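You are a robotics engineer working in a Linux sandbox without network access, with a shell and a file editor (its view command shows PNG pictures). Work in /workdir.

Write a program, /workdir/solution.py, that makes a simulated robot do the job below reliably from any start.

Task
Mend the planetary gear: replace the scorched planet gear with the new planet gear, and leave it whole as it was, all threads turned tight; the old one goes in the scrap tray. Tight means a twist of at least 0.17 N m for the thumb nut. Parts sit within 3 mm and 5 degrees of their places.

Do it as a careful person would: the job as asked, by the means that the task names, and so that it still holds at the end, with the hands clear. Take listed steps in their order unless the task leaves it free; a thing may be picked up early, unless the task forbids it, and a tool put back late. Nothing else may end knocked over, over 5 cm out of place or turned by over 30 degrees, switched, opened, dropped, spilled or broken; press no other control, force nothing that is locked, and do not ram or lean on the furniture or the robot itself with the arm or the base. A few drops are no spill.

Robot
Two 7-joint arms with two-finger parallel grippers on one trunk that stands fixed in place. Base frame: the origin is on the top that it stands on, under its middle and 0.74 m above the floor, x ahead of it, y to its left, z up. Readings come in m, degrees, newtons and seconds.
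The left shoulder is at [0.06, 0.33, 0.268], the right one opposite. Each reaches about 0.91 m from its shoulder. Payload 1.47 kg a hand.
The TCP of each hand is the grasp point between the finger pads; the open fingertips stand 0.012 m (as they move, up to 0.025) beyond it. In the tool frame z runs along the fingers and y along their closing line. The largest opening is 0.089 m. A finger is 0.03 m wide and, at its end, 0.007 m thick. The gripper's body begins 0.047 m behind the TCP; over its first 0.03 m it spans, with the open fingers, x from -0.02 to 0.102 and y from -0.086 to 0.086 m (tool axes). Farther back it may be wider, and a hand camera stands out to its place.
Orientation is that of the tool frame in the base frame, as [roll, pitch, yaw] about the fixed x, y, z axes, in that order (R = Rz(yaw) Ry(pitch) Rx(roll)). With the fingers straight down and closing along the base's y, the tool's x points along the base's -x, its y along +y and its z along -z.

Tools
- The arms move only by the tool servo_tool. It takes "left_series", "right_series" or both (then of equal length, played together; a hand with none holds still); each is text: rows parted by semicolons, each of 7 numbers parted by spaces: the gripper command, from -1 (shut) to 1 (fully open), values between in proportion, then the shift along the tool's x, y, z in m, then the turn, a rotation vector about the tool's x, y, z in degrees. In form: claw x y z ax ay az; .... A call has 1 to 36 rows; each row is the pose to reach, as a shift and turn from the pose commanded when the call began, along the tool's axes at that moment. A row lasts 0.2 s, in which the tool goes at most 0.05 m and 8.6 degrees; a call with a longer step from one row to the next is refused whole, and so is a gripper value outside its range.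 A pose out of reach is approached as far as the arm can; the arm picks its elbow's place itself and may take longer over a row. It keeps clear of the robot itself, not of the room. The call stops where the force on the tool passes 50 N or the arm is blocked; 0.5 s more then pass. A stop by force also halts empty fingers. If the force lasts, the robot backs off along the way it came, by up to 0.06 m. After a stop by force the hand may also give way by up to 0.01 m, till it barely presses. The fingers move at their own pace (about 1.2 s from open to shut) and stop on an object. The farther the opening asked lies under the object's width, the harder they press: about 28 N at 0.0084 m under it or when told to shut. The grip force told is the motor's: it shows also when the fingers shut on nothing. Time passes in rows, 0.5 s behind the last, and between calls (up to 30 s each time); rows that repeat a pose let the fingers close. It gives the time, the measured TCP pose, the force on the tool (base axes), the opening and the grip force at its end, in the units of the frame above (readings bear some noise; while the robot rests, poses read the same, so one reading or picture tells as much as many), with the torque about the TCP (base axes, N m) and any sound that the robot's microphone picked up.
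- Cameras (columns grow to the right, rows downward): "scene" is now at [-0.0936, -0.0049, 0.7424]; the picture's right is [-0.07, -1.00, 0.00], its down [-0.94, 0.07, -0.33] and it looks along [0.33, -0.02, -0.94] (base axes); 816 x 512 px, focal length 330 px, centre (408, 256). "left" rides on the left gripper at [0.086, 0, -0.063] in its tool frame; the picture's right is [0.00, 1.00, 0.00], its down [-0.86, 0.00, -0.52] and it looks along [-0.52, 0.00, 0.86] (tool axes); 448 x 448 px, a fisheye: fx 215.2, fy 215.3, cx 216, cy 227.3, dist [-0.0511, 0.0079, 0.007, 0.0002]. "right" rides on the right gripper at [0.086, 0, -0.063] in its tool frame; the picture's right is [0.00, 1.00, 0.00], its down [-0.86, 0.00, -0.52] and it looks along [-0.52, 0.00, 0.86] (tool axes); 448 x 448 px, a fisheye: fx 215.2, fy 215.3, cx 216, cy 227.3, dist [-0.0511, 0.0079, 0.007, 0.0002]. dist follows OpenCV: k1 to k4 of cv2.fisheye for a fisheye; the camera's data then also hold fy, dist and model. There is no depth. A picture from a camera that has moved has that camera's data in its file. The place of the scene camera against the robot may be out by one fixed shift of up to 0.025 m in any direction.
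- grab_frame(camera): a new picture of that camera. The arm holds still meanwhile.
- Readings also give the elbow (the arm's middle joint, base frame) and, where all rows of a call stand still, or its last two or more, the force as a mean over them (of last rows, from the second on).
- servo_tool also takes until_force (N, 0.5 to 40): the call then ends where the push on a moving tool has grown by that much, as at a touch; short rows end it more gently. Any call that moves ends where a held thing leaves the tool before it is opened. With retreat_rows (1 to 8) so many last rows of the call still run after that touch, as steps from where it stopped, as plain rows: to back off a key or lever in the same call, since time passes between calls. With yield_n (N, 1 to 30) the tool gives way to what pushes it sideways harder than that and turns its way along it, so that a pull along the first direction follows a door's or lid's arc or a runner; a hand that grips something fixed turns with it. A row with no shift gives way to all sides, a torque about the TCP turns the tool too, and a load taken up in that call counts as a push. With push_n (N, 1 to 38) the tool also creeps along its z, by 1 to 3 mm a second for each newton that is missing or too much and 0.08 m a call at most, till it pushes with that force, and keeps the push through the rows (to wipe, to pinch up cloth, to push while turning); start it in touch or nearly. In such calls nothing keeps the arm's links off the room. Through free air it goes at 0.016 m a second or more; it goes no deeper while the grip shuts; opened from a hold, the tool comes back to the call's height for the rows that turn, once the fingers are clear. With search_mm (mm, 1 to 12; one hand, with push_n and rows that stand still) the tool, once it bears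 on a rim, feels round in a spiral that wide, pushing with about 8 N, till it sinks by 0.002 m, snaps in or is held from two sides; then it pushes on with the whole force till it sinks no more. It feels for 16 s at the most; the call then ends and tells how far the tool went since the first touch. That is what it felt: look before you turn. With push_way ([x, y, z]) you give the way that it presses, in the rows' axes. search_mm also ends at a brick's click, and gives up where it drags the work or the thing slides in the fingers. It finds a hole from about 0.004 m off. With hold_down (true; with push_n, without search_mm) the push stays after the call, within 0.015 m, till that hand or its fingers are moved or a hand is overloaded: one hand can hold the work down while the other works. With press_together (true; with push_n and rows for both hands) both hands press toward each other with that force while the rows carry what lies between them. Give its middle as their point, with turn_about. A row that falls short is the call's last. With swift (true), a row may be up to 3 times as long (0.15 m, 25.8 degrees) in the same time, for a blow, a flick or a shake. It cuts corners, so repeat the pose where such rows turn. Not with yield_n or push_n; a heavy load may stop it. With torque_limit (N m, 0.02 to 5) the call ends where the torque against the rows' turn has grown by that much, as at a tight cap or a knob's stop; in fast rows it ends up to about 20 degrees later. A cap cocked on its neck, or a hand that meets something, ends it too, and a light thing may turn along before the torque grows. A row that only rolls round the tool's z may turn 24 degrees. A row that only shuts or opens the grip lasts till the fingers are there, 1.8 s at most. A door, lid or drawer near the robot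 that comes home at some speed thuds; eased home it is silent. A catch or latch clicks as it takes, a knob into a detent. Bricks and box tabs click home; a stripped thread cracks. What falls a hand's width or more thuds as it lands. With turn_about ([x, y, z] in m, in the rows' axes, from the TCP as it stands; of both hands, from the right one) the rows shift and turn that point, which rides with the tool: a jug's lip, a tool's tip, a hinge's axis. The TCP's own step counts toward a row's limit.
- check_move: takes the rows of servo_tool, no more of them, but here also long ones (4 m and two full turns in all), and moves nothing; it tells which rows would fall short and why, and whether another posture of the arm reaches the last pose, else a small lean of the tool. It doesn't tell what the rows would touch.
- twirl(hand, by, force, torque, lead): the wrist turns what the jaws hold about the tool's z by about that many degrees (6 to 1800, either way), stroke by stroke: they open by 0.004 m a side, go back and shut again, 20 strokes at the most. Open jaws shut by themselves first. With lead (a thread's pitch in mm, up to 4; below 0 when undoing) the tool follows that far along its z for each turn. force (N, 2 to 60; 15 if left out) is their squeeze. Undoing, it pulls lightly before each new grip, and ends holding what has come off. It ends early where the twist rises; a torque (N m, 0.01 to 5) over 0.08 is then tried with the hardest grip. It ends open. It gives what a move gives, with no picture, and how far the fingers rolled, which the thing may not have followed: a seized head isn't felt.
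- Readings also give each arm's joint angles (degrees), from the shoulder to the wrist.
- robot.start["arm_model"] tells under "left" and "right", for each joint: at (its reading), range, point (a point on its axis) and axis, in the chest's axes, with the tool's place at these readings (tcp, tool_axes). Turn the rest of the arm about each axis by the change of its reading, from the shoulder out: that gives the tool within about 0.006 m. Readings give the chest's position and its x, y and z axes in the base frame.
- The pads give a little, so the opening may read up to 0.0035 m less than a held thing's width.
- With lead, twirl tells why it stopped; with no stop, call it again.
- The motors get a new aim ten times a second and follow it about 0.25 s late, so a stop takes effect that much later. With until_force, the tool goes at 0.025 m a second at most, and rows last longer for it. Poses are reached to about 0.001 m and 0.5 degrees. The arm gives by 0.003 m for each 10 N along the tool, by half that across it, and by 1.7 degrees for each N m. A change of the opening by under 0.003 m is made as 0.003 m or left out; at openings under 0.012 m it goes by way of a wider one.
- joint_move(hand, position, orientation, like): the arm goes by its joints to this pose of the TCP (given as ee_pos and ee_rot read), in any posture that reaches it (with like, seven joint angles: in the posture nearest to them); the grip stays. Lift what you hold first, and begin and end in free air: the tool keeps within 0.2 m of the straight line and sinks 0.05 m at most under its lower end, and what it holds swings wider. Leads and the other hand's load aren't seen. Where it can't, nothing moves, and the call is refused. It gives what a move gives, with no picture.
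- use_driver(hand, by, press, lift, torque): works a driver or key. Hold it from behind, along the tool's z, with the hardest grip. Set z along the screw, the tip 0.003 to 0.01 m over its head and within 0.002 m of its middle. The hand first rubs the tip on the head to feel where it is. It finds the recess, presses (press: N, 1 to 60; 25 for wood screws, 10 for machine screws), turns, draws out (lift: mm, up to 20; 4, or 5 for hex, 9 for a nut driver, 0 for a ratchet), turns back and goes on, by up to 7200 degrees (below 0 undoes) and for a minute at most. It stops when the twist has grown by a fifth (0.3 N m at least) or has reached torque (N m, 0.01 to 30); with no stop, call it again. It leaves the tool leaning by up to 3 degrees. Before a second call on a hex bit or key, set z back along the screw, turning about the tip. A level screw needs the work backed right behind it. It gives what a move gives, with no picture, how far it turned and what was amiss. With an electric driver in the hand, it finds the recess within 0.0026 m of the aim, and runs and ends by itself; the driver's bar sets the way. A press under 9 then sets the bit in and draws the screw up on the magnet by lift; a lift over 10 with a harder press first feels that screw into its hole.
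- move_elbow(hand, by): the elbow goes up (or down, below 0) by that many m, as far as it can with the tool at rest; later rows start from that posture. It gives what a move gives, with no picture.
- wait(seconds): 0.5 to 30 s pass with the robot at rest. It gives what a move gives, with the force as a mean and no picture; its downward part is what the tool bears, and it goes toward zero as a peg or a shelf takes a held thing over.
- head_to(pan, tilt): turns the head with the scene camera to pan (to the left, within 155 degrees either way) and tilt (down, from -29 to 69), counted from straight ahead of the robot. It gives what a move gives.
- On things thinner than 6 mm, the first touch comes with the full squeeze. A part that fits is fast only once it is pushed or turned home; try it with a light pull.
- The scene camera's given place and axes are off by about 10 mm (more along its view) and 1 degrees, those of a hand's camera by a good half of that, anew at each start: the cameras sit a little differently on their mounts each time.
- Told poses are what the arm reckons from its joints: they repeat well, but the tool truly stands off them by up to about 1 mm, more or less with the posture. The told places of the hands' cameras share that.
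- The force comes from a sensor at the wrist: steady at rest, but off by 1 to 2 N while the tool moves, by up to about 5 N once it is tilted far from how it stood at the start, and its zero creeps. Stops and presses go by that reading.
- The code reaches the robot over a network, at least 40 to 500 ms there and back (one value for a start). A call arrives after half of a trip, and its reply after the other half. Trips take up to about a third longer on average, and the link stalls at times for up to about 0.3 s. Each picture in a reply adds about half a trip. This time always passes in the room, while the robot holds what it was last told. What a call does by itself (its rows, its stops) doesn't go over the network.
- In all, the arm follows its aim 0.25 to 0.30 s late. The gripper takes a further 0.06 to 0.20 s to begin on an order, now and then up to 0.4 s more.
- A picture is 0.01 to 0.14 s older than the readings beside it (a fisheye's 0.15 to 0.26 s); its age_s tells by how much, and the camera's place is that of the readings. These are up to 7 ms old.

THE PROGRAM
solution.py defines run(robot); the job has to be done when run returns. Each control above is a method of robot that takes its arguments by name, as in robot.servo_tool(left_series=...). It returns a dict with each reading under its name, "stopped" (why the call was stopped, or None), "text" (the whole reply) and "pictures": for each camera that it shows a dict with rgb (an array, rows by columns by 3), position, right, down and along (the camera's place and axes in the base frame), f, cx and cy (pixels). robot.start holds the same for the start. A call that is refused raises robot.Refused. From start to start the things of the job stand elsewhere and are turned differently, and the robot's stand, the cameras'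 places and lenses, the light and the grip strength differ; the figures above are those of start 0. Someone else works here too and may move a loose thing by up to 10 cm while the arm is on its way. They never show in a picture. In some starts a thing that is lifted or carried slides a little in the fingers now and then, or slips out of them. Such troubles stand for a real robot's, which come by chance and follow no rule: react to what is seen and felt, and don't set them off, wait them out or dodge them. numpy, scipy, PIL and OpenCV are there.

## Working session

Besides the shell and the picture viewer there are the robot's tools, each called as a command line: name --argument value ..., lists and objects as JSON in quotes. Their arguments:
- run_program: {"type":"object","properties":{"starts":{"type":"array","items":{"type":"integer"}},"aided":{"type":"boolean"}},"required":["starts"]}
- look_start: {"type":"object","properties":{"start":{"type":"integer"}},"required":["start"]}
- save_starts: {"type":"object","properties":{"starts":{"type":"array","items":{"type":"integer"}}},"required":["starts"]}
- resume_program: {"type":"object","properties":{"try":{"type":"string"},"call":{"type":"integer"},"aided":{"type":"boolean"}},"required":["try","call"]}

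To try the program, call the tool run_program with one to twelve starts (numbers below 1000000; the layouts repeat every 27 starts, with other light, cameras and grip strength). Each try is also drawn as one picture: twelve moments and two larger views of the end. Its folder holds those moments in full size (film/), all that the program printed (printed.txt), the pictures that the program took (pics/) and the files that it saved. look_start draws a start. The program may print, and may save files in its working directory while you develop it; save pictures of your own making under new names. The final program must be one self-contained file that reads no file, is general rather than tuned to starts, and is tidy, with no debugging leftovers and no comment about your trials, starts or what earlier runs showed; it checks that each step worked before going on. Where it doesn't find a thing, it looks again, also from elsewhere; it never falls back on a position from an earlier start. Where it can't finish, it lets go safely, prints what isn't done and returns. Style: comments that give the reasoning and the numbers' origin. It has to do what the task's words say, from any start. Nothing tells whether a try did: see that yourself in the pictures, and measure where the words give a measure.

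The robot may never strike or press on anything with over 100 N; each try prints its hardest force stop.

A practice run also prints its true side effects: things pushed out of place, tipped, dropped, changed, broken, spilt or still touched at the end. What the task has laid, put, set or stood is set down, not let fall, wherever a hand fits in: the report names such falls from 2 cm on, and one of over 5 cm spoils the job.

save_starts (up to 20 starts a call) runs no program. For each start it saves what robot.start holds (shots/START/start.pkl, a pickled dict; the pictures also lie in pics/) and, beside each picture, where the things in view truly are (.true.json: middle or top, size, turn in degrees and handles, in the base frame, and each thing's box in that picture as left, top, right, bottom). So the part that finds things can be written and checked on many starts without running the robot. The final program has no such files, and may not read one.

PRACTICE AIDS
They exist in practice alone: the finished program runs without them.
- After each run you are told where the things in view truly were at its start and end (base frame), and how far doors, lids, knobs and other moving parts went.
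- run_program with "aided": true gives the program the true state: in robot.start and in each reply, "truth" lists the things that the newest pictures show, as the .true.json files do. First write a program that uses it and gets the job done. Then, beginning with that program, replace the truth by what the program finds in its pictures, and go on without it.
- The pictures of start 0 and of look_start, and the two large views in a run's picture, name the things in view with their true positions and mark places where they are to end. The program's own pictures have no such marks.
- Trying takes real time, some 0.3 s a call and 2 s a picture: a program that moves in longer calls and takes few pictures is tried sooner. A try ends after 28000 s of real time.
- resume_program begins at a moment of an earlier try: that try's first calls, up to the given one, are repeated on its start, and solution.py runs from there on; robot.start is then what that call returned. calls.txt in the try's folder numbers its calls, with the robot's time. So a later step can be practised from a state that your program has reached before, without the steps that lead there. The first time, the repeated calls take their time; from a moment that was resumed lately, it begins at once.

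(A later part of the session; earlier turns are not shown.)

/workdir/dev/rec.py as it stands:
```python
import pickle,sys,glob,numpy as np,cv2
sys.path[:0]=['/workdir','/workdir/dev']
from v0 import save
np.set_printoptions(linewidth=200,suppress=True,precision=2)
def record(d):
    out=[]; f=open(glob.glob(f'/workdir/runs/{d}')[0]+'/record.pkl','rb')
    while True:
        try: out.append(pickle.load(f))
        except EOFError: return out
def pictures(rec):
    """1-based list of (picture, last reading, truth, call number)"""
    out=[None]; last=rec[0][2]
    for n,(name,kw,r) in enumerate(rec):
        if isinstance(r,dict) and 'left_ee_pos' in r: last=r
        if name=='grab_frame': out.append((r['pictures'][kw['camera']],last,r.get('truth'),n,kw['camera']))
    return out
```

```bash
cd /workdir && sed -n 420,802p src/d_job.py; cat src/z_dev.py; cat dev/inj.sh; ls dev
```

```text
    def retrieve(self, part):
        """Get hold of a part that has gone astray or is hard to get at."""
        arm, kind = self.arm, part.kind
        middle, axes = self.locate(part)
        note('FALLEN', kind.name, middle, axes[:, 2])
        if length(middle[:2] - self.seat(part)) < 0.012 and middle[2] < kind.seat + kind.height / 2 + 0.006:
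            if kind is CARRIER:
                part.turn = azimuth(axes[:, 0])
            return self.take_off(part)
        self.bench.mark(middle[:2], kind.radius + 0.004, True)
        for at, hold, width in self.grips(part, middle, axes):
            with contextlib.suppress(OutOfReach):
                self.approach([at], width + CLEARANCE)
                break
        else:
            raise OutOfReach(f'the {kind.name} lies where the hand does not get at it')
        note('grip', at, hold.hang, hold.offset, hold.pitch, width)
        part.balks.append(at[3])
        landed = arm.touch(at[2], 3, 0.005)
        if landed > at[2] + 0.006:
            raise Trouble('the hand met something on its way down')
        if arm.reply['stopped']:
            arm.rise(landed + 0.002)
        hold.hang += self.close_on(kind, width, 0.005)[2] - at[2]
        self.hold = hold
        self.pull_free(at[2] + 0.03)
        part.astray, part.balks = False, []

    # ------------------------------------------------------------ putting down

    def free_spots(self, part):
        """Spots on the mat with room for the part and the fingers, the handiest first."""
        xy, kind = self.bench.xy, part.kind
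        spare = self.room(part) - max(kind.radius, kind.opening / 2 + 0.014)
        # An upright hand needs 0.2 m from the arms' bases and 0.12 m from the mast;
        # with 0.09 m more, the part is still in reach after someone has moved it.
        leeway = np.min([length(xy) - 0.12] + [length(xy - arm.base) - 0.2 for arm in self.arms], 0)
        cost = length(xy - self.seat(part)) - 3 * np.minimum(spare, 0.022) - np.minimum(leeway, 0.09)
        cost[(spare < 0.006) | (leeway < 0) | (xy[..., 0] < 0.05)] = np.inf
        while np.isfinite(cost.min()):
            spot = xy.reshape(-1, 2)[cost.argmin()]
            cost[length(xy - spot) < 0.025] = np.inf
            yield spot

    def set_down(self, at):
        """Lower the part until it is borne, let go and draw back; returns the pose at which it was let go."""
        arm, kind = self.arm, self.hold.part.kind
        # A part may have slid by 4 mm in the fingers, and a perched one sits up to 6 mm high in them.
        arm.lower(at[2] + 0.008)
        arm.touch(at[2] - 0.012, 2, 0.002)
        end = arm.pose()
        note('set down', kind.name, end[2] - at[2], bool(arm.reply['stopped']))
        arm.fingers(arm.read('finger_gap') + 0.016)
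        self.hold = None
        arm.rise(end[2] + 0.04, 0.02)
        return end

    def park(self):
        """Stand the part in the hand on a free spot of the mat."""
        hold, arm = self.hold, self.arm
        part, kind = hold.part, hold.part.kind
        for spot, _ in zip(self.free_spots(part), range(25)):
            try:
                at = self.approach(self.ranked([hold.tool_pose(spot, 0, yaw) for yaw in arm.yaws(spot)], part, 0.004)[:6])
            except OutOfReach:
                continue
            view, now = arm.look(), arm.pose()
            view.hide(now[:3] + hold.points() * [1.3, 1.3, 1] @ tool_axes(now).T)
            self.bench.renew(view, spot)
            if self.bench.lookup(self.room(part), spot) > kind.radius + 0.004:
                break
        else:
            raise Trouble(f'there is no room to put the {kind.name} down')
        note('over spot', kind.name, spot, at[3], now[2] - at[2])
        # Should something unseen be in the way, the next try goes elsewhere.
        self.bench.mark(spot, 0.015, False)
        end = self.set_down(at)
        part.place, part.turn = end[:2] + turned(hold.offset, end[3]), end[3] + hold.turn
        # What a steeply pitched hand has put down may lie anyhow, and needs a look from all sides.
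        found = self.sight(arm.look(), part, 0.03) if abs(hold.pitch) < 20 else None
        note('parked', found, part.place, part.turn)
        if found is None:
            raise Astray(f'the {kind.name} is not seen to stand where it was put')
        part.place = found[0]

    def tray_poses(self, centre, turn):
        """Ways to hold the old planet on the tray's floor, upright if that can be reached.

        Close to an arm's base the hand must lean away from it; the planet then stands on its rim.
        """
        hold, poses, costs = self.hold, [], []
        base = min((arm.base for arm in self.arms), key=lambda base: length(centre - base))
        play = TRAY_HALF - 0.003 - 0.025 - 0.008  # less the wall, the planet and a margin
        away = turned(centre - base, -turn)
        for share in (0, 1):
            spot = centre + turned(share * play * np.clip(2 * away / length(away), -1, 1), turn)
            for tilt in (0, 12, 24, 34):
                for yaw in np.arange(-88, 89, 22):
                    at = pose(spot, 0, yaw, *(tilt * unit(azimuth(base - centre) - yaw)))
                    at[:3] -= tool_axes(at) @ [hold.offset[0], -hold.offset[1], hold.hang]
                    at[2] += TRAY_FLOOR + 0.025 * math.sin(math.radians(tilt))
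                    poses.append(at)
                    costs.append(tilt * 3e-4 + share * 2e-3 + abs(yaw) * 2e-5)
        costs = costs + np.maximum(self.crowding(poses, self.old, OLD.opening) - 0.007, 0)
        return [poses[k] for k in np.argsort(costs)]

    def in_tray(self):
        """Whether the old planet lies in the tray, seen from where the hand is."""
        view = self.arm.look()
        tray = find_tray(view, self.tray, 0.13)
        if tray is None:
            return False
        inside = grid((0, 0), TRAY_HALF[0], 0.002)
        brown = view.masks(tray[0] + turned(inside, tray[1]), TRAY_FLOOR + OLD.waist)['brown']
        area = (brown & (abs(inside) < TRAY_HALF - 0.003).all(-1)).sum() * 0.002 ** 2
        note('in tray', area / (math.pi * OLD.radius ** 2))
        return area > 0.7 * math.pi * OLD.radius ** 2

    def scrap(self, part):
        """Lay the old planet in the tray."""
        arm = self.arm
        if part.astray and self.in_tray():
            return
        if part.place is None:
            self.take_off(part)
        else:
            self.stand_on_mat(part)
            self.pick_up(part)
        tray, at = (self.tray, 0), None
        for _ in range(6):
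            if at is None:
                at = self.approach(self.tray_poses(*tray))
            view, now = arm.look(), arm.pose()
            view.hide(now[:3] + self.hold.points() * [1.3, 1.3, 1] @ tool_axes(now).T)
            found = find_tray(view, self.tray, 0.13)
            note('tray', tray, found, at, now[2] - at[2])
            if found is None:
                # The search goes high, so the planet waits on the mat meanwhile.
                self.park()
                found = self.search(lambda view: find_tray(view, self.tray, 0.4))
                if found is None:
                    raise Trouble('the scrap tray is not to be seen')
                self.pick_up(part)
            elif length(found[0] - tray[0]) < 0.005 and abs(wrap(found[1] - tray[1], 180)) < 9:
                break
            tray, self.tray, at = found, found[0], None
        else:
            raise Trouble('the scrap tray does not stay in its place')
        part.place = self.set_down(at)[:2]
        arm.rise(TRAVEL)
        if not self.in_tray():
            raise Astray('the scorched planet is not in the tray')

    # ------------------------------------------------------------ putting together

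    def hover(self, yaws):
        """Hold the part over its seat and see that it has not slid; returns the yaw and the view."""
        hold, kind = self.hold, self.hold.part.kind
        at = self.approach([hold.tool_pose(self.seat(hold.part), kind.seat, yaw) for yaw in yaws])
        view, seen = self.inspect(hold.part, hold.hang)
        note('hover', kind.name, hold.offset, seen, self.arm.pose()[2] - hold.hang)
        # From one camera a slide along the fingers looks like one across them, so the grip is made anew.
        if seen is None or length(seen - hold.offset) > 0.0009:
            raise Trouble(f'the {kind.name} has slid in the fingers')
        hold.offset = seen
        return at[3], view

    def probe(self, yaw, rim, inside, force):
        """Find the hole: set the part down, a little aside each time, until its foot passes below
        `inside`. It is lifted off the rim between tries, as dragging would tilt it in the fingers."""
        arm, hold = self.arm, self.hold
        for aside in PROBES:
            arm.settle(hold.tool_pose(self.seat(hold.part) + aside, rim + 0.003, yaw))
            foot = arm.touch(hold.hang + inside - 0.004, force, 0.002) - hold.hang
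            note('probe', hold.part.kind.name, aside, 'foot', foot, 'F', arm.read('ft_force'))
            if foot < inside:
                return
            arm.rise(hold.hang + rim + 0.004, 0.01)
        raise Trouble(f'the {hold.part.kind.name} does not find its place')

    def wiggle_home(self, swings):
        """Lower the part on its pin. Where teeth or studs bear it, rock it until it drops in."""
        arm, hold = self.arm, self.hold
        seat = hold.part.kind.seat
        for swing in (0, *swings):
            if swing:
                turns = swing * np.array([1, 2, 3, 2, 1, 0, -1, -2, -3, -2, -1, 0]) / 3
                arm.play([(SHUT, arm.aim + TURN * by) for by in turns], push_n=3)
            foot = arm.touch(hold.hang + seat - 0.003, 4) - hold.hang
            note('home', hold.part.kind.name, swing, foot - seat, 'F', arm.read('ft_force'))
            if foot < seat + 0.0015:
                return
        raise Trouble(f'the {hold.part.kind.name} does not go home')

    def hand_over(self):
        """From here on the gear holds the part: after a mishap it must be taken off like any other."""
        self.hold.part.place, self.hold = None, None

    def let_go(self, kind):
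        self.arm.fingers(kind.opening)
        self.arm.rise(TRAVEL, 0.02)

    def check_top(self, part, within):
        """Seen aslant, a part that sits too high seems shifted by over half as much."""
        top = find_top(self.arm.look(), part.kind, self.seat(part), part.kind.seat)
        note('fitted', part.kind.name, None if top is None else top - self.seat(part))
        if top is None or length(top - self.seat(part)) > within:
            raise Trouble(f'the {part.kind.name} does not sit in its place')

    def fit_planet(self, part):
        yaw, view = self.hover(self.like_yaws(part.stud, 180))
        yaw += wrap(meshing_turn(view, self.arm.centre, part.stud) - self.hold.turn - yaw, 360 / TEETH)
        # The bronze bush, 0.038 high, is the tight place; the other gears' teeth come 8 mm lower.
        self.probe(yaw, 0.038, 0.033, 3)
        self.wiggle_home((5, 10, 10))
        self.hand_over()
        self.let_go(NEW)

    def fit_carrier(self, part):
        arm, hold, stud = self.arm, self.hold, self.nuts[0].stud
        yaw, view = self.hover(self.like_yaws(stud - hold.turn, 120))
        turn = find_turn(view, CARRIER, arm.pose()[:2] + turned(hold.offset, yaw), arm.pose()[2] - hold.hang)
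        note('carrier turn', None if turn is None else wrap(stud - turn, 120))
        if turn is not None:
            yaw += wrap(stud - turn, 120)
        self.probe(yaw, SHAFT_TOP, SHAFT_TOP - 0.006, 3)
        arm.lower(hold.hang + STUD_TOP + 0.003)
        self.wiggle_home((2, 4, 7))
        self.hand_over()
        self.let_go(CARRIER)
        # Turned far enough, it would have come down just as deep beside the studs.
        turn = find_turn(arm.look(), CARRIER, arm.centre, CARRIER.seat)
        note('fitted carrier', None if turn is None else wrap(stud - turn, 120))
        part.turn = stud if turn is None else turn
        if abs(wrap(part.turn - stud, 120)) > 4:
            raise Trouble('the carrier has missed the studs')

    def fit_wheel(self, part):
        """The wheel snaps onto the shaft at about 18 N; at 27 N the pads would slip down it."""
        arm, hang = self.arm, self.hold.hang
        yaw = self.hover([float(np.clip(wrap(-self.hold.turn), -limit, limit)) for limit in (120, 86, 0)])[0]
        self.probe(yaw, SHAFT_TOP, SHAFT_TOP - 0.003, 4)
        arm.touch(hang + WHEEL.seat - 0.003, 4)
        arm.play([(SHUT, arm.aim)] * 12, push_n=24)
        snapped = 'snap' in arm.reply['text']
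        note('wheel', snapped, arm.pose()[2] - hang - WHEEL.seat, arm.read('ft_force'))
        arm.play([(SHUT, arm.aim + UP * GIVE * arm.read('ft_force')[2])] * 2)
        if not snapped and not arm.holds_fast():
            raise Trouble('the hand wheel does not snap on')
        self.hand_over()
        part.turn = 0
        self.let_go(WHEEL)
        self.check_top(part, 0.003)

    def fit_nut(self, part):
        arm, hold = self.arm, self.hold
        self.hover([STROKE / 2])
        self.probe(STROKE / 2, STUD_TOP, STUD_TOP - 0.0017, 3)
        if not arm.can(roll(arm.aim, -STROKE)):
            raise OutOfReach('the wrist has no room to turn the nut')
        self.hand_over()
        # 1 mm too deep is a push of 3 N, which makes the thread catch.
        begin = arm.aim - UP * 0.001
        # The 5.7 mm of thread take 15 strokes; the last ones go slowly, to stop soon at the seat.
        for stroke in range(24):
            path = line(begin, begin - TURN * STROKE, turn=23.9 if stroke < 11 else 10)
            stopped = arm.play([(SHUT, at) for at in [begin, *path]], **({} if stroke < 11 else {'torque_limit': 0.16}))
            if stroke == 3 and not arm.holds_fast():
                self.hold, part.place = hold, self.seat(part)
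                raise Trouble('the thread of a thumb nut does not catch')
            begin = pose(self.seat(part), max(begin[2] - LEAD * STROKE / 360, NUT.seat + hold.hang), STROKE / 2)
            self.wind_back(begin)
            if stopped:
                note('screw', stroke)
                if self.tighten():
                    break
                self.wind_back(begin)
        else:
            raise Trouble('a thumb nut does not come tight')
        self.let_go(NUT)
        self.check_top(part, 0.0015)

    def wind_back(self, begin):
        """Let go of the nut, turn the wrist back and grip anew."""
        arm = self.arm
        back = [arm.aim, *roll(arm.aim, begin[3] - arm.aim[3]), begin]
        arm.play([(NUT.opening, at) for at in back] + [(SHUT, begin)])

    def tighten(self):
        """Turn on in steps of 4 degrees (0.04 N m each) until the twist is safely over 0.17 N m.

        A reading scatters by 0.02 N m and may be off by 0.03. Under a weak grip the pads ride over
        the nut's facets, so there it is the peak that counts.
        """
        arm, twists, peak = self.arm, [0], 0
        for step in range(30):
            arm.play([(SHUT, arm.aim - TURN * 4)])
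            twists.append(float(arm.read('torque')[2]))
            peak = max(peak, np.mean(twists[-2:]))
            if peak > (0.265 if step < 20 else 0.225):
                note('tighten', ' '.join('%.2f' % t for t in twists))
                return True
        note('tighten FAILED', ' '.join('%.2f' % t for t in twists))
        return False

    def fit(self, part):
        """Put a part into the gear. It is always taken from the mat, where the grip can be measured."""
        self.stand_on_mat(part)
        self.pick_up(part)
        {NEW: self.fit_planet, CARRIER: self.fit_carrier, NUT: self.fit_nut, WHEEL: self.fit_wheel}[part.kind](part)

    # ------------------------------------------------------------ the whole

    def draw_back(self, part):
        """Open the fingers just enough to be free of the part, and go straight up."""
        arm = self.arm
        arm.fingers(min(max(part.kind.opening, arm.read('finger_gap') + 0.008), WIDE))
        arm.rise(max(arm.aim[2], TRAVEL), 0.02)

    def persist(self, step, part):
        """Do a step. After a mishap get clear, and go at it again from wherever the part is by then."""
        mishap, change_arms = None, False
        for _ in range(ATTEMPTS):
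            try:
                if mishap and self.hold is None:
                    self.draw_back(part)
                elif mishap:
                    self.park()
                if change_arms:
                    self.bring_in(self.arms[self.arm is self.arms[0]], self.bench.centre)
                    change_arms = False
                if self.arm.centre is None:
                    self.calibrate(self.bench.centre)
                return step(part)
            except (Trouble, self.robot.Refused) as trouble:
                note('MISHAP', part.kind.name, repr(trouble))
                if isinstance(trouble, Astray):
                    if self.hold is not None or part.place is None:
                        part.place = self.arm.pose()[:2]
                    self.hold, part.astray = None, True
                elif mishap and self.hold is None and part.place is not None:
                    part.astray = True
                mishap, change_arms = trouble, change_arms or isinstance(trouble, OutOfReach)
        raise mishap

    def work(self):
        """Returns what is left undone."""
        steps = [(f'take off the {part.kind.name}', self.stand_on_mat, part)
                 for part in (self.wheel, *self.nuts, self.carrier)]
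        steps += [('scrap the scorched planet', self.scrap, self.old)]
        steps += [(f'fit the {part.kind.name}', self.fit, part)
                  for part in (self.new, self.carrier, *self.nuts, self.wheel)]
        try:
            self.survey()
            while steps:
                self.persist(*steps[0][1:])
                steps.pop(0)
        except (Trouble, Lost, self.robot.Refused) as trouble:
            print('Giving up:', trouble)
        return [text for text, _, _ in steps]

    def leave(self):
        """Put down what may still be in the hand, and take the arm away."""
        arm = self.arm
        with contextlib.suppress(Trouble, self.robot.Refused):
            if self.hold is not None:
                for _ in range(4):
                    arm.touch(arm.aim[2] - 0.04, 3)
                    if arm.reply['stopped']:
                        break
        with contextlib.suppress(Trouble, self.robot.Refused):
            arm.fingers(min(arm.read('finger_gap') + 0.012, WIDE))
            arm.rise(max(arm.aim[2], TRAVEL), 0.02)
            arm.stand_by()


def run(robot):
    job = Job(robot)
    undone = job.work()
    if job.arm is not None:
        job.leave()
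    print('Not done: ' + ', '.join(undone) if undone else 'The planetary gear is mended.')


# ======== development recorder (not part of the final program)
import pickle, traceback
_LOG = open('log.txt', 'w', buffering=1)
_STATE = {'t': 0, 'n': 0, 'pic': 0}


def _fmt(v):
    if isinstance(v, np.ndarray):
        return '[' + ' '.join('%.4f' % x if abs(x) < 0.5 else '%.1f' % x for x in v.ravel()) + ']'
    if isinstance(v, (np.floating, float)):
        return '%.4f' % v
    if isinstance(v, (tuple, list)):
        return '(' + ', '.join(_fmt(x) for x in v) + ')'
    return str(v)[:160]


def note(*a):
    print('%4.0fs c%d p%d' % (_STATE['t'], _STATE['n'], _STATE['pic']), *map(_fmt, a), file=_LOG)


class _Recorder:
    def __init__(self, robot):
        self._robot, self.start, self.Refused = robot, robot.start, robot.Refused
        self._file = open('record.pkl', 'wb')
        pickle.dump(('start', {}, dict(robot.start)), self._file)

    def __getattr__(self, name):
        def call(**kw):
            _STATE['n'] += 1
            try:
                r = getattr(self._robot, name)(**kw)
            except self._robot.Refused as e:
                note('REFUSED', name, str(e))
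                pickle.dump((name, kw, str(e)), self._file)
                raise
            _STATE['t'] = r.get('t', _STATE['t'])
            _STATE['pic'] += name == 'grab_frame'
            pickle.dump((name, kw, dict(r)), self._file)
            self._file.flush()
            st = r.get('stopped')
            if st and 'until_force' not in kw:
                note('STOPPED', name, st)
            sound = [l for l in r['text'].split('\n') if 'sound' in l.lower() or 'hear' in l.lower()]
            if sound:
                note('SOUND', sound)
            return r
        return call


_run = run


def run(robot):
    try:
        _run(_Recorder(robot))
        note('END')
    except Exception as e:
        note('CRASH', repr(e))
        traceback.print_exc(file=_LOG)
        print('CRASH', repr(e)[:200])
#!/bin/sh
# usage: inj.sh 'SEED=..; CHANCE=..; DROPS={..}; SKIP=(..)'
sh build.sh; (cat main.py; echo; echo "$1"; cat dev/inject.py src/z_dev.py) > solution.py; python -c "import ast;ast.parse(open('solution.py').read())"
arm.py
base.py
cal0.py
cal1.py
cal2.py
calls.py
drop_test.py
drop_test2.py
ed.py
events.py
fallen.py
inj.sh
inject.py
lie.py
lie_test.py
mont.py
mounts.pkl
reachshow.py
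rec.py
rsum.sh
samples.pkl
samples.py
show_s.py
sum.sh
v0.py
views.py
```

```bash
cd /workdir && cat dev/inject.py dev/calls.py dev/rsum.sh; ls runs | tail -8; cut -c1-190 runs/024_start24/log.txt | head -60
```

```text
# dev only: let go of the load in mid-carry, to practise getting it back
_follow, _init = Arm.follow, Job.__init__
_J = {}
def _new_init(self, robot):
    _init(self, robot)
    _J.update(job=self, rng=np.random.default_rng(SEED + int(abs(robot.start['pictures']['scene']['position'][0]) * 1e7) % 100000), count={})
def _new_follow(self, path, opening=None):
    job, rng = _J['job'], _J['rng']
    if job.hold is not None and len(path) > 6 and length(path[-1][:2] - path[0][:2]) > 0.03:
        name = job.hold.part.kind.name
        if _J['count'].get(name, 0) < DROPS.get(name, 0) and rng.random() < CHANCE:
            _J['count'][name] = _J['count'].get(name, 0) + 1
            k = int(rng.integers(1, len(path) - 2))
            first = max(k - 8, 0)
            _follow(self, path[:first], opening)
            wide = float(self.read('finger_gap')) + 0.008
            note('INJECT', name, k, len(path), path[k])
            self.play([(SHUT, at) for at in path[first:k]] + [(wide, at) for at in path[k:k + 3]] + [(wide, path[k + 2])])
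            self.fingers(SHUT)
            return _follow(self, path[k + 2:], opening)
    return _follow(self, path, opening)
Arm.follow, Job.__init__ = _new_follow, _new_init
_retrieve_note = Job.locate
def _locate(self, part):
    names = {WHEEL: 'hand wheel', NUT: 'thumb nut', CARRIER: 'planet carrier', OLD: 'scorched planet gear', NEW: 'planet gear'}
    try:
        return _retrieve_note(self, part)
    finally:
        others = [m for k, m in self.others(part) if k is part.kind]
        note('TRUE', [(np.array(t['centre']), t['tilt']) for t in self.arm.reply.get('truth', []) if t['name'] == names[part.kind]
                      and all(length(np.array(t['centre']) - o) > 0.006 for o in others)])
Job.locate = _locate
_fit = Job.fit
def _short_fit(self, part):
    if part.kind.name not in SKIP:
        _fit(self, part)
Job.fit = _short_fit
import sys; sys.path.insert(0,'/workdir/dev')
from rec import *
rec=record(sys.argv[1]); h=None
for n in range(int(sys.argv[2]),min(int(sys.argv[3])+1,len(rec))):
    name,kw,r=rec[n]
    h='left' if 'left_series' in kw else 'right' if 'right_series' in kw else kw.get('hand',kw.get('camera',h))
    o={k:v for k,v in kw.items() if 'series' not in k and k not in('hand','camera','seconds','like','orientation')}
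    if not isinstance(r,dict): print(n,name,o,r); continue
    if name=='check_move': print(n,'check',h,len(kw[h+'_series'].split(';')),r['text'][r['text'].find('('):][:130] if '(' in r['text'] else 'ok'); continue
    if name in('grab_frame',) or h not in('left','right'): continue
    print(n,name[:5],h[0],' '.join('%.4f'%v for v in r[h+'_ee_pos']),'rot %.0f %.0f %.0f'%tuple(r[h+'_ee_rot']),'F %.1f %.1f %.1f'%tuple(r[h+'_ft_force']),'gap',r[h+'_finger_gap'],r[h+'_finger_force'],o or '',str(r['stopped'] or '')[8:70])
#!/bin/sh
for d in runs/$1; do echo "== $d"; grep -E "INJECT|MISHAP|CRASH|REFUSED|STOPPED|moved|FALLEN|TRUE|grip \[|thud$2" $d/log.txt | grep -v -E "torque (against|grew)" | sed -E 's/0\.([0-9]{3})[0-9]/.\1/g' | cut -c1-150 | head -${3:-60}; done
023_start0
023_start13
023_start25
023_start4
024_start17
024_start24
024_start5
024_start8
  66s c60 p13 gripped hand wheel expected [0.0002 0.0002] seen [-0.0000 -0.0000] above 0.0002
  68s c61 p13 SOUND (heard: pop)
  73s c65 p14 over spot hand wheel [0.2971 -0.0352] 0.0000 0.0365
  77s c67 p14 set down hand wheel 0.0005 True
  80s c71 p15 parked ([0.2992 -0.0349], 0.0000) [0.2974 -0.0347] 0.5000
  89s c79 p16 gripped thumb nut expected [-0.0001 -0.0001] seen [-0.0001 -0.0000] above 0.0001
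 176s c100 p16 unscrewed 15
 177s c102 p16 INJECT thumb nut 1 11 [0.1793 0.0071 0.0921 64.4 0.0384 -0.0199]
 180s c104 p16 MISHAP thumb nut Astray('the fingers are empty')
 197s c118 p19 lying thumb nut [0.2630 0.0419 0.0110] [-0.9 -0.3847 0.2168] 1.5219 0.8994
 213s c131 p22 lying thumb nut [0.2640 0.0429 0.0110] [-0.9 -0.3168 -0.1592] 1.5898 0.8948
 213s c131 p22 TRUE (([0.2640 0.0430 0.0110], 90))
 213s c131 p22 FALLEN thumb nut [0.2640 0.0429 0.0110] [-0.9 -0.3168 -0.1592]
 218s c133 p22 grip [0.2593 0.0413 0.0282 191.2 0.0000 0.0000] 0.0276 [0.0100 -0.0000] 50.0000 0.0228
 233s c148 p23 over spot thumb nut [0.2851 0.0368] 90.0000 0.0372
 237s c150 p23 set down thumb nut 0.0002 True
 239s c152 p23 parked None [0.2850 0.0360] -101.1500
 239s c152 p23 MISHAP thumb nut Astray('the thumb nut is not seen to stand where it was put')
 247s c158 p23 TRUE (([0.2850 0.0470 0.0110], 90))
 247s c158 p23 MISHAP thumb nut Trouble('the arm fell short of its aim')
 248s c160 p23 MISHAP thumb nut Trouble('the arm fell short of its aim')
 250s c162 p23 MISHAP thumb nut Trouble('the arm fell short of its aim')
 252s c164 p23 MISHAP thumb nut Trouble('the arm fell short of its aim')
 253s c166 p23 MISHAP thumb nut Trouble('the arm fell short of its aim')
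 255s c168 p23 MISHAP thumb nut Trouble('the arm fell short of its aim')
 256s c170 p23 MISHAP thumb nut Trouble('the arm fell short of its aim')
 258s c172 p23 MISHAP thumb nut Trouble('the arm fell short of its aim')
 291s c541 p23 TRUE (([0.2850 0.0470 0.0110], 90))
 291s c541 p23 MISHAP thumb nut Trouble('the arm fell short of its aim')
 303s c555 p26 lying thumb nut [0.2850 0.0470 0.0110] [-0.1687 1.0 0.0110] 1.5124 0.9121
 303s c555 p26 TRUE (([0.2850 0.0470 0.0110], 90))
 303s c555 p26 FALLEN thumb nut [0.2850 0.0470 0.0110] [-0.1687 1.0 0.0110]
 307s c565 p26 grip [0.2833 0.0562 0.0316 101.2 -12.0 0.0000] 0.0306 [0.0138 0.0000] 50.0000 0.0228
 314s c573 p26 INJECT thumb nut 2 9 [0.2838 0.0479 0.0759 98.4 3.5 0.0319]
 318s c575 p26 MISHAP thumb nut Astray('the fingers are empty')
 330s c579 p26 END
```

```bash
cd /workdir && python dev/calls.py runs/024_start24 140 175 2>&1 | cut -c1-230
```

```text
Traceback (most recent call last):
  File "/workdir/dev/calls.py", line 3, in <module>
    rec=record(sys.argv[1]); h=None
  File "/workdir/dev/rec.py", line 6, in record
    out=[]; f=open(glob.glob(f'/workdir/runs/{d}')[0]+'/record.pkl','rb')
                   ~~~~~~~~~~~~~~~~~~~~~~~~~~~~~~~^^^
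IndexError: list index out of range
```

```bash
cd /workdir && python dev/calls.py 024_start24 131 182 2>&1 | cut -c1-200; python - <<'E'
import sys; sys.path.insert(0,'dev')
from rec import *
rec=record('024_start24')
for n in (152,155,156,157,158,160):
    print(n, rec[n][0], {k:(v if 'series' not in k else v[:100]+' ... '+v[-130:]) for k,v in rec[n][1].items()}); print(rec[n][2]['text'][:700])
E
```

```text
132 check right 17 ok
133 servo r 0.2598 0.0417 0.1252 rot 180 0 -169 F 0.6 -0.4 0.1 gap 0.0336 0.0  
134 servo r 0.2597 0.0407 0.0280 rot 180 0 -169 F -0.1 0.0 0.2 gap 0.0336 0.1 {'until_force': 3} 
135 servo r 0.2597 0.0407 0.0281 rot 180 0 -169 F -0.2 0.0 0.4 gap 0.0237 27.9  
136 servo r 0.2594 0.0414 0.0584 rot 180 0 -169 F -0.2 0.0 0.1 gap 0.0237 27.6 {'until_force': 10} 
137 check right 30 (row 25: joint 7 at its end (1 is at the shoulder); short by 0.001 m and 60.0 degrees; another posture of the arm reaches the last
138 check right 33 (row 28: joint 7 at its end (1 is at the shoulder); short by 0.002 m and 60.0 degrees; another posture of the arm reaches the last
139 check right 33 (row 25: joint 7 at its end (1 is at the shoulder); short by 0.0 m and 58.0 degrees; another posture of the arm reaches the last p
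140 check right 27 (row 19: the arm would meet the robot's body; short by 0.0 m and 42.0 degrees; another posture of the arm reaches the last pose)
141 check right 19 (row 13: joint 7 at its end (1 is at the shoulder); short by 0.0 m and 55.0 degrees; another posture of the arm reaches the last p
142 check right 21 (row 15: joint 7 at its end (1 is at the shoulder); short by 0.001 m and 56.0 degrees; another posture of the arm reaches the last
143 check right 21 (row 13: joint 7 at its end (1 is at the shoulder); short by 0.002 m and 59.0 degrees; another posture of the arm reaches the last
144 check right 31 (row 18: joint 7 at its end (1 is at the shoulder); short by 0.0 m and 33.0 degrees; another posture of the arm reaches the last p
145 check right 17 ok
146 servo r 0.2855 0.0265 0.0647 rot 180 -50 90 F 0.5 -0.5 0.2 gap 0.0237 27.4  
147 wait r 0.2853 0.0265 0.0646 rot 180 -50 90 F 0.6 -0.7 0.5 gap 0.0237 28.0  
149 servo r 0.2850 0.0264 0.0351 rot 180 -50 90 F 0.7 -0.6 0.5 gap 0.0237 27.2 {'until_force': 5} 
150 servo r 0.2850 0.0260 0.0276 rot 180 -50 90 F 0.7 -1.5 1.3 gap 0.0237 28.3 {'until_force': 2} in row 6 (right hand): the force on the tool changed by as muc
151 servo r 0.2850 0.0270 0.0276 rot 180 -50 90 F 0.5 -1.0 0.6 gap 0.0396 0.1  
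152 servo r 0.2845 0.0266 0.0673 rot 180 -50 90 F 0.7 -0.8 0.2 gap 0.0396 0.1  
153 servo r 0.2846 0.0268 0.0673 rot 180 -50 90 F 0.7 -0.9 0.5 gap 0.0477 0.1  
154 servo r 0.2850 0.0260 0.1252 rot 180 -50 90 F 0.5 -0.9 0.4 gap 0.0477 0.1  
155 check right 24 (row 21: joint 3, 5 at its end (1 is at the shoulder); short by 0.001 m and 5.0 degrees; another posture of the arm reaches the la
156 check right 25 ok
157 servo r 0.2846 0.0365 0.1355 rot 180 -9 -50 F -0.5 0.1 0.7 gap 0.0888 0.0  
158 servo r 0.2858 0.0351 0.1350 rot -179 -7 -62 F -0.3 0.1 0.1 gap 0.0888 0.0  
159 servo r 0.2857 0.0353 0.1348 rot -179 -7 -62 F -0.4 -0.1 0.2 gap 0.0888 0.0  
160 servo r 0.2857 0.0353 0.1348 rot -179 -7 -62 F -0.2 0.0 0.2 gap 0.0888 0.0  
161 servo r 0.2857 0.0353 0.1348 rot -179 -7 -62 F -0.4 -0.3 0.1 gap 0.0888 0.0  
162 servo r 0.2857 0.0353 0.1348 rot -179 -7 -62 F 0.0 -0.1 0.1 gap 0.0888 0.0  
163 servo r 0.2857 0.0353 0.1348 rot -179 -7 -62 F -0.3 0.0 -0.2 gap 0.0888 0.0  
164 servo r 0.2857 0.0353 0.1348 rot -179 -7 -62 F -0.4 0.0 0.1 gap 0.0888 0.1  
165 servo r 0.2857 0.0353 0.1348 rot -179 -7 -62 F -0.3 -0.2 0.2 gap 0.0888 0.0  
166 servo r 0.2857 0.0353 0.1348 rot -179 -7 -62 F -0.3 0.1 0.2 gap 0.0888 0.0  
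167 servo r 0.2857 0.0353 0.1348 rot -179 -7 -62 F 0.0 0.0 0.3 gap 0.0888 0.2  
168 servo r 0.2857 0.0353 0.1348 rot -179 -7 -62 F 0.0 -0.2 -0.2 gap 0.0888 0.0  
169 servo r 0.2857 0.0353 0.1348 rot -179 -7 -62 F -0.1 -0.2 0.1 gap 0.0888 0.0  
170 servo r 0.2857 0.0353 0.1348 rot -179 -7 -62 F 0.0 0.1 0.2 gap 0.0888 0.1  
171 servo r 0.2857 0.0353 0.1348 rot -179 -7 -62 F -0.1 0.0 0.1 gap 0.0888 0.0  
172 servo r 0.2857 0.0353 0.1348 rot -179 -7 -62 F -0.1 0.2 0.0 gap 0.0888 0.0  
173 servo r 0.2857 0.0353 0.1348 rot -179 -7 -62 F 0.0 0.2 0.0 gap 0.0888 0.1  
174 servo r 0.2857 0.0353 0.1348 rot -179 -7 -62 F -0.2 0.1 -0.1 gap 0.0888 0.0  
175 check right 4 (row 2: joint 3, 5 at its end (1 is at the shoulder); short by 0.001 m and 7.0 degrees; another posture of the arm reaches the las
176 check right 5 (row 3: joint 3, 5 at its end (1 is at the shoulder); short by 0.001 m and 7.0 degrees; another posture of the arm reaches the las
177 check right 5 (row 2: joint 3, 5 at its end (1 is at the shoulder); short by 0.001 m and 7.0 degrees; another posture of the arm reaches the las
178 check right 12 (row 6: joint 3, 5 at its end (1 is at the shoulder); short by 0.002 m and 6.0 degrees; another posture of the arm reaches the las
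179 check right 4 (row 2: joint 3, 5 at its end (1 is at the shoulder); short by 0.001 m and 4.0 degrees; another posture of the arm reaches the las
180 check right 5 (row 3: joint 3, 5 at its end (1 is at the shoulder); short by 0.001 m and 4.0 degrees; another posture of the arm reaches the las
181 check right 5 (row 2: joint 3, 5 at its end (1 is at the shoulder); short by 0.001 m and 4.0 degrees; another posture of the arm reaches the las
182 check right 12 (row 6: joint 3, 5 at its end (1 is at the shoulder); short by 0.0 m and 5.0 degrees; another posture of the arm reaches the last 
152 servo_tool {'right_series': '-0.10787 0.01532 0.00001 -0.01285 0.00000 0.00000 0.00000; -0.10787 0.03065 0.00002 -0.02571 0.00000 ... -0.10787 0.01532 0.00001 -0.01285 0.00000 0.00000 0.00000; -0.10787 0.03065 0.00002 -0.02571 0.00000 0.00000 0.00000'}
t: 238.9
left_ee_pos: [0.2102, 0.8901, 0.3799]
left_ee_rot: [180.0, -0.1, -75.1]
left_ft_force: [0.1, -0.1, 0.1]
left_torque: [0.0, 0.0, 0.0]
left_finger_gap: 0.0888
left_finger_force: 0.0
left_joint angles: [-78.8, 25.6, 6.1, 57.8, -2.6, 96.9, -148.8]
left_elbow: [0.099, 0.499, 0.51]
right_ee_pos: [0.2845, 0.0266, 0.0673]
right_ee_rot: [179.9, -49.9, 90.1]
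right_ft_force: [0.7, -0.8, 0.2]
right_torque: [0.05, 0.02, 0.08]
right_finger_gap: 0.0396
right_finger_force: 0.1
right_joint angles: [21.5, 4.0, 26.8, 151.9, 116.7, 33.1, -152.3]
right_elbow: [0.1141, -0.283, 0.557]
right joints allow a turn about the tool's z of: [360.0, -20.0]
chest position: [-0.0001, 0.0, 0.268]
chest axes: [[1.0, 0
155 check_move {'right_series': '1.00000 0.00060 0.00000 0.00003 -5.56639 -2.17534 4.86025; 1.00000 0.00119 0.00000 0.00007 -10.94840 ... .14525; 1.00000 0.01369 0.00001 0.00079 -72.13799 -6.38116 154.85295; 1.00000 0.01369 0.00001 0.00079 -72.13799 -6.38116 154.85295'}
right hand would fall short: row 21, 22, 23, 24 (row 21: joint 3, 5 at its end (1 is at the shoulder); short by 0.001 m and 5.0 degrees; another posture of the arm reaches the last pose)
156 check_move {'right_series': '1.00000 0.01369 0.00001 0.00079 0.00000 0.00000 0.00000; 1.00000 0.01369 0.00001 0.00079 -5.56639 -2 ... .14525; 1.00000 0.01369 0.00001 0.00079 -72.13799 -6.38116 154.85295; 1.00000 0.01369 0.00001 0.00079 -72.13799 -6.38116 154.85295'}
every row is in reach
157 servo_tool {'right_series': '1.00000 0.01369 0.00001 0.00079 0.00000 0.00000 0.00000; 1.00000 0.01369 0.00001 0.00079 -5.56639 -2 ... 8539; 1.00000 0.01369 0.00001 0.00079 -68.05971 -19.62401 115.98603; 1.00000 0.01369 0.00001 0.00079 -69.49864 -18.06852 123.75092'}
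t: 245.8
left_ee_pos: [0.2102, 0.8901, 0.3799]
left_ee_rot: [179.9, -0.1, -75.1]
left_ft_force: [0.0, -0.2, 0.1]
left_torque: [0.01, 0.0, -0.01]
left_finger_gap: 0.0888
left_finger_force: 0.0
left_joint angles: [-78.8, 25.5, 6.1, 57.9, -2.6, 96.9, -148.8]
left_elbow: [0.099, 0.499, 0.51]
right_ee_pos: [0.2846, 0.0365, 0.1355]
right_ee_rot: [179.9, -8.6, -50.4]
right_ft_force: [-0.5, 0.1, 0.7]
right_torque: [-0.03, -0.05, -0.01]
right_finger_gap: 0.0888
right_finger_force: 0.0
right_joint angles: [-110.8, -29.8, 172.2, 93.5, 175.4, -60.4, -64.8]
right_elbow: [0.134, -0.154, 0.4957]
right joints allow a turn about the tool's z of: [240.0, -110.0]
chest position: [-0.0001, 0.0, 0.268]
chest axe
158 servo_tool {'right_series': '1.00000 0.00007 0.00000 0.00007 -0.96387 -2.16024 7.33158; 1.00000 0.00007 0.00000 0.00007 -1.66031  ... 0 14.69708; 1.00000 0.00007 0.00000 0.00007 -2.07813 -6.42922 22.09440; 1.00000 0.00007 0.00000 0.00007 -2.21656 -8.49015 29.51811'}
t: 246.8
left_ee_pos: [0.2102, 0.8901, 0.3799]
left_ee_rot: [179.9, -0.1, -75.1]
left_ft_force: [0.1, -0.3, 0.0]
left_torque: [0.03, 0.0, 0.0]
left_finger_gap: 0.0888
left_finger_force: 0.0
left_joint angles: [-78.8, 25.5, 6.1, 57.9, -2.6, 96.9, -148.8]
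left_elbow: [0.099, 0.499, 0.51]
right_ee_pos: [0.2858, 0.0351, 0.135]
right_ee_rot: [-178.8, -6.8, -61.7]
right_ft_force: [-0.3, 0.1, 0.1]
right_torque: [-0.01, -0.04, 0.0]
right_finger_gap: 0.0888
right_finger_force: 0.0
right_joint angles: [-112.6, -29.0, 173.2, 94.4, 176.4, -59.5, -55.2]
right_elbow: [0.1381, -0.1592, 0.4991]
right hand out of reach, approached as far as the arm can: row 2 (row 2: joint 3, 5 at its end (1 is at the should
160 servo_tool {'right_series': '1.00000 0.00000 0.00000 0.00000 0.00000 0.00000 0.00000 ... 1.00000 0.00000 0.00000 0.00000 0.00000 0.00000 0.00000'}
t: 248.4
left_ee_pos: [0.2102, 0.8901, 0.3799]
left_ee_rot: [179.9, -0.1, -75.1]
left_ft_force: [0.1, -0.1, 0.0]
left_mean force: [0.09, -0.22, 0.04]
left_torque: [0.0, 0.01, -0.01]
left_finger_gap: 0.0888
left_finger_force: 0.2
left_joint angles: [-78.8, 25.5, 6.1, 57.9, -2.6, 96.9, -148.8]
left_elbow: [0.099, 0.499, 0.51]
right_ee_pos: [0.2857, 0.0353, 0.1348]
right_ee_rot: [-178.8, -6.8, -61.6]
right_ft_force: [-0.2, 0.0, 0.2]
right_mean force: [-0.25, -0.07, 0.1]
right_torque: [-0.01, -0.02, 0.0]
right_finger_gap: 0.0888
right_finger_force: 0.0
right_joint angles: [-112.6, -29.0, 173.2, 94.4, 176.4, -59.5, -55.3]
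right_elbow: [0.1381, -0.1592, 0.4991]
right joints allow a turn about the 
```

```bash
cd /workdir && sh dev/rsum.sh '024_start[158]*' '|lying' 45
```

```text
== runs/024_start17
  78s c64 p13 INJECT hand wheel 2 12 [.193 .034 .116 -.000 .000 -.023]
  82s c66 p13 MISHAP hand wheel Astray('the fingers are empty')
  98s c80 p16 lying hand wheel [.181 .032 .076] [-.457 -.092 0.9] 1.3268 .916
  98s c80 p16 TRUE (([.182 .033 .077], 33))
  98s c80 p16 FALLEN hand wheel [.181 .032 .076] [-.457 -.092 0.9]
 102s c82 p16 grip [.175 .031 .097 11.2 12.0 .000] .035 [-.004 .000] -15.8300 .039
 108s c86 p16 INJECT hand wheel 3 11 [.223 .031 .114 -17.4 2.0 .039]
 112s c88 p16 MISHAP hand wheel Astray('the fingers are empty')
 129s c102 p19 lying hand wheel [.170 .032 .106] [-.426 0.9 -.202] .341 -.000
 147s c115 p22 lying hand wheel [.228 .033 .102] [-0.6 0.8 -.000] .333 -.008
 164s c128 p25 lying hand wheel [.074 .034 .102] [-.439 -0.9 -.161] .341 -.004
 181s c140 p28 lying hand wheel [.393 -.088 .015] [0.8 -.259 0.6] 1.0782 .940
 199s c153 p31 lying hand wheel [.392 -.088 .016] [0.8 -.259 0.6] 1.1486 .947
 199s c153 p31 TRUE (([.393 -.089 .017], 58))
 199s c153 p31 FALLEN hand wheel [.392 -.088 .016] [0.8 -.259 0.6]
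 203s c155 p31 grip [.401 -.090 .035 -11.2 -12.0 .000] .032 [.010 .000] 42.9147 .039
 220s c163 p32 MISHAP hand wheel Trouble('the hand met something on its way down')
 230s c171 p33 MISHAP hand wheel Astray('the hand wheel is not seen to stand where it was put')
 247s c185 p36 lying hand wheel [.299 -.039 .013] [-.087 .087 1.0] 1.1401 .957
 247s c185 p36 TRUE (([.299 -.039 .014], 0))
 247s c185 p36 FALLEN hand wheel [.299 -.039 .013] [-.087 .087 1.0]
 251s c187 p36 grip [.299 -.038 .035 .000 .000 .000] .036 [-.001 -.000] -5.0127 .039
 372s c231 p39 INJECT thumb nut 1 10 [.151 -.024 .091 57.2 -.039 .000]
 376s c233 p39 MISHAP thumb nut Astray('the fingers are empty')
 393s c247 p42 lying thumb nut [.084 -.104 .011] [-.167 -1.0 -.169] 1.0093 .662
 411s c260 p45 lying thumb nut [.197 -.146 .011] [-.182 -1.0 -.072] 1.4206 .909
 428s c273 p48 lying thumb nut [.197 -.146 .011] [-.168 -1.0 .018] 1.5950 .928
 428s c273 p48 TRUE (([.197 -.146 .011], 90))
 428s c273 p48 FALLEN thumb nut [.197 -.146 .011] [-.168 -1.0 .018]
 436s c277 p48 grip [.196 -.155 .031 -90.0 -12.0 .000] .030 [.013 .000] 5.000 .022
 444s c281 p48 INJECT thumb nut 2 18 [.198 -.149 .075 -76.8 -4.7 -.036]
 448s c283 p48 MISHAP thumb nut Astray('the fingers are empty')
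 463s c297 p51 lying thumb nut [.254 -.210 .011] [0.5 -0.8 -.095] 1.5109 .899
 481s c310 p54 lying thumb nut [.254 -.210 .011] [0.5 -0.8 .000] 1.7647 .907
 481s c310 p54 TRUE (([.254 -.210 .011], 90))
 481s c310 p54 FALLEN thumb nut [.254 -.210 .011] [0.5 -0.8 .000]
 487s c312 p54 grip [.260 -.217 .031 -56.2 -12.0 .000] .030 [.013 .000] 5.000 .022
 507s c323 p55 MISHAP thumb nut Astray('the thumb nut is not seen to stand where it was put')
 524s c337 p58 lying thumb nut [.236 -.097 .011] [0.9 .305 .219] 1.4490 .859
 524s c337 p58 TRUE (([.235 -.097 .011], 90))
 524s c337 p58 FALLEN thumb nut [.236 -.097 .011] [0.9 .305 .219]
 529s c339 p58 grip [.249 -.094 .031 11.2 -25.0 .000] .030 [.015 -.000] 5.000 .022
 548s c350 p59 MISHAP thumb nut Astray('the thumb nut is not seen to stand where it was put')
 565s c364 p62 lying thumb nut [.219 -.105 .011] [.083 -.090 1.0] 1.6453 .929
 565s c364 p62 TRUE (([.219 -.106 .011], 0))
== runs/024_start5
 439s c182 p22 INJECT thumb nut 2 10 [.203 -.137 .091 50.0 -.022 -.038]
 441s c183 p22 STOPPED servo_tool stopped in row 6 (right hand): the force on the tool passed its limit at 50 N (the readings are from after the stop)
 443s c184 p22 MISHAP thumb nut Astray('the fingers are empty')
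 463s c198 p25 lying thumb nut [.287 -.085 .011] [.090 -0.9 .380] .919 .117
 483s c211 p28 lying thumb nut [.144 -.085 .011] [-.219 .286 0.9] -1 -1
 503s c224 p31 lying thumb nut [.291 -.085 .011] [-.172 -.172 1.0] .987 .743
 510s c227 p31 TRUE (([.199 -.136 .041], 0))
 510s c227 p31 MISHAP thumb nut Trouble('the arm fell short of its aim')
 526s c241 p34 lying thumb nut [.287 -.085 .011] [.065 -0.9 .382] .900 .080
 545s c253 p37 lying thumb nut [.144 -.085 .011] [-.219 .286 0.9] -1 -1
 564s c265 p40 lying thumb nut [.292 -.087 .011] [-.270 -.153 1.0] .874 .779
 573s c268 p40 TRUE (([.199 -.136 .041], 0))
 573s c268 p40 MISHAP thumb nut Trouble('the arm fell short of its aim')
 588s c282 p43 lying thumb nut [.290 -.089 .011] [-0.7 -.126 0.7] .909 .091
 608s c295 p46 lying thumb nut [.144 -.085 .011] [-.219 .286 0.9] -1 -1
 628s c308 p49 lying thumb nut [.292 -.087 .011] [-.270 -.153 1.0] .988 .741
 651s c325 p52 lying thumb nut [.219 -.179 .011] [-.132 0.9 .377] .229 -.291
 671s c338 p55 lying thumb nut [.210 -.179 .011] [.309 0.9 -.051] .360 -.247
 690s c350 p58 lying thumb nut [.186 .137 .011] [-0.9 -.040 .411] .888 .390
 709s c363 p61 lying thumb nut [.250 .052 .011] [.258 -.018 1.0] .908 -.000
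 730s c380 p64 lying thumb nut [-.001 -.021 .011] [-.434 0.9 .267] .748 .821
 751s c401 p67 lying thumb nut [-.002 -.310 .011] [-0.8 -.203 0.6] .535 -.537
 780s c432 p70 lying thumb nut [.068 -.400 .011] [-0.8 -.143 0.6] .214 -.245
 799s c444 p73 lying thumb nut [.386 -.477 .011] [.170 -.030 -1.0] .084 -.582
 822s c468 p76 lying thumb nut [.015 .021 .011] [-.172 .172 1.0] .563 .981
 848s c501 p79 lying thumb nut [.183 .241 .011] [0.6 -.278 0.7] .854 .889
 868s c514 p82 lying thumb nut [.251 .236 .011] [0.8 .142 0.6] .834 .967
 888s c527 p85 lying thumb nut [-.167 -.185 .011] [-.478 0.9 -.159] .621 .519
 920s c549 p88 lying thumb nut [-.006 .309 .011] [-.000 .173 -1.0] .586 -.792
 952s c607 p91 lying thumb nut [-.166 .151 .011] [.000 -.087 1.0] .699 .938
 952s c607 p91 TRUE (([.199 -.136 .041], 0))
== runs/024_start8
  67s c61 p13 INJECT hand wheel 10 13 [.209 -.093 .071 -.000 -.006 .006]
  72s c63 p13 MISHAP hand wheel Astray('the fingers are empty')
  87s c77 p16 lying hand wheel [.208 -.101 .016] [-.000 -0.8 0.6] 1.0294 .941
  87s c77 p16 TRUE (([.208 -.103 .017], 58))
  87s c77 p16 FALLEN hand wheel [.208 -.101 .016] [-.000 -0.8 0.6]
  93s c79 p16 grip [.208 -.107 .035 -78.8 .000 .000] .032 [.010 .000] 5.000 .039
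 103s c84 p16 INJECT hand wheel 14 18 [.138 -.111 .073 23.2 41.2 .007]
 108s c86 p16 MISHAP hand wheel Astray('the fingers are empty')
 124s c100 p19 lying hand wheel [.134 -.136 .016] [-0.8 -.289 0.6] 1.1738 .929
 124s c100 p19 TRUE (([.133 -.137 .017], 58))
 124s c100 p19 FALLEN hand wheel [.134 -.136 .016] [-0.8 -.289 0.6]
 128s c102 p19 grip [.120 -.142 .032 22.5 38.0 .000] .035 [-.004 -.000] -16.3589 .039
 142s c110 p20 MISHAP hand wheel Trouble('the hand met something on its way down')
 256s c154 p23 INJECT thumb nut 7 10 [.208 -.081 .068 14.3 -.019 .006]
 260s c156 p23 MISHAP thumb nut Astray('the fingers are empty')
 277s c170 p26 lying thumb nut [.182 -.079 .011] [.247 -0.7 0.7] 1.0971 .891
 293s c183 p29 lying thumb nut [.182 -.079 .011] [.198 -0.9 .444] 1.0412 .855
 309s c195 p32 lying thumb nut [.348 -.079 .011] [-.395 -0.9 -.149] .541 .281
 326s c208 p35 lying thumb nut [.155 .034 .011] [-.219 .286 0.9] -1 -1
 342s c221 p38 lying thumb nut [.345 -.058 .011] [-.082 -1.0 -.165] .407 .629
 359s c240 p41 lying thumb nut [.074 -.174 .011] [0.6 0.7 .381] 1.0174 .749
 375s c253 p44 lying thumb nut [.398 -.170 .011] [.101 .086 -1.0] .098 -.581
 392s c266 p47 lying thumb nut [-.033 -.182 .011] [-.257 .100 1.0] 1.0034 .995
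 409s c279 p50 lying thumb nut [.459 -.105 .011] [-.219 -.286 0.9] .642 .311
 427s c300 p53 lying thumb nut [.039 .014 .011] [.052 -.280 1.0] .568 .712
 445s c325 p56 lying thumb nut [.066 -.189 .011] [-.100 -.257 1.0] 1.0174 .609
 462s c337 p59 lying thumb nut [0.5 -.169 .011] [0.7 0.6 .409] .065 -.561
 477s c349 p62 lying thumb nut [.165 .129 .011] [.090 -1.0 .173] .149 -.180
 493s c362 p65 lying thumb nut [.382 .149 .011] [0.9 .038 .353] .607 -.135
 511s c377 p68 lying thumb nut [.081 .274 .011] [0.8 .498 .279] .221 -.559
 535s c405 p71 lying thumb nut [.122 .329 .011] [-.495 0.6 0.6] .239 -.616
 552s c418 p74 lying thumb nut [.352 .267 .011] [0.9 .483 -.158] .198 -.934
 571s c443 p77 lying thumb nut [.094 .288 .011] [-0.7 -0.7 -.005] .365 -.895
 588s c456 p80 lying thumb nut [.484 .309 .011] [0.8 -0.5 -.094] .685 -.170
 588s c456 p80 TRUE (([.185 -.081 .011], 90))
```

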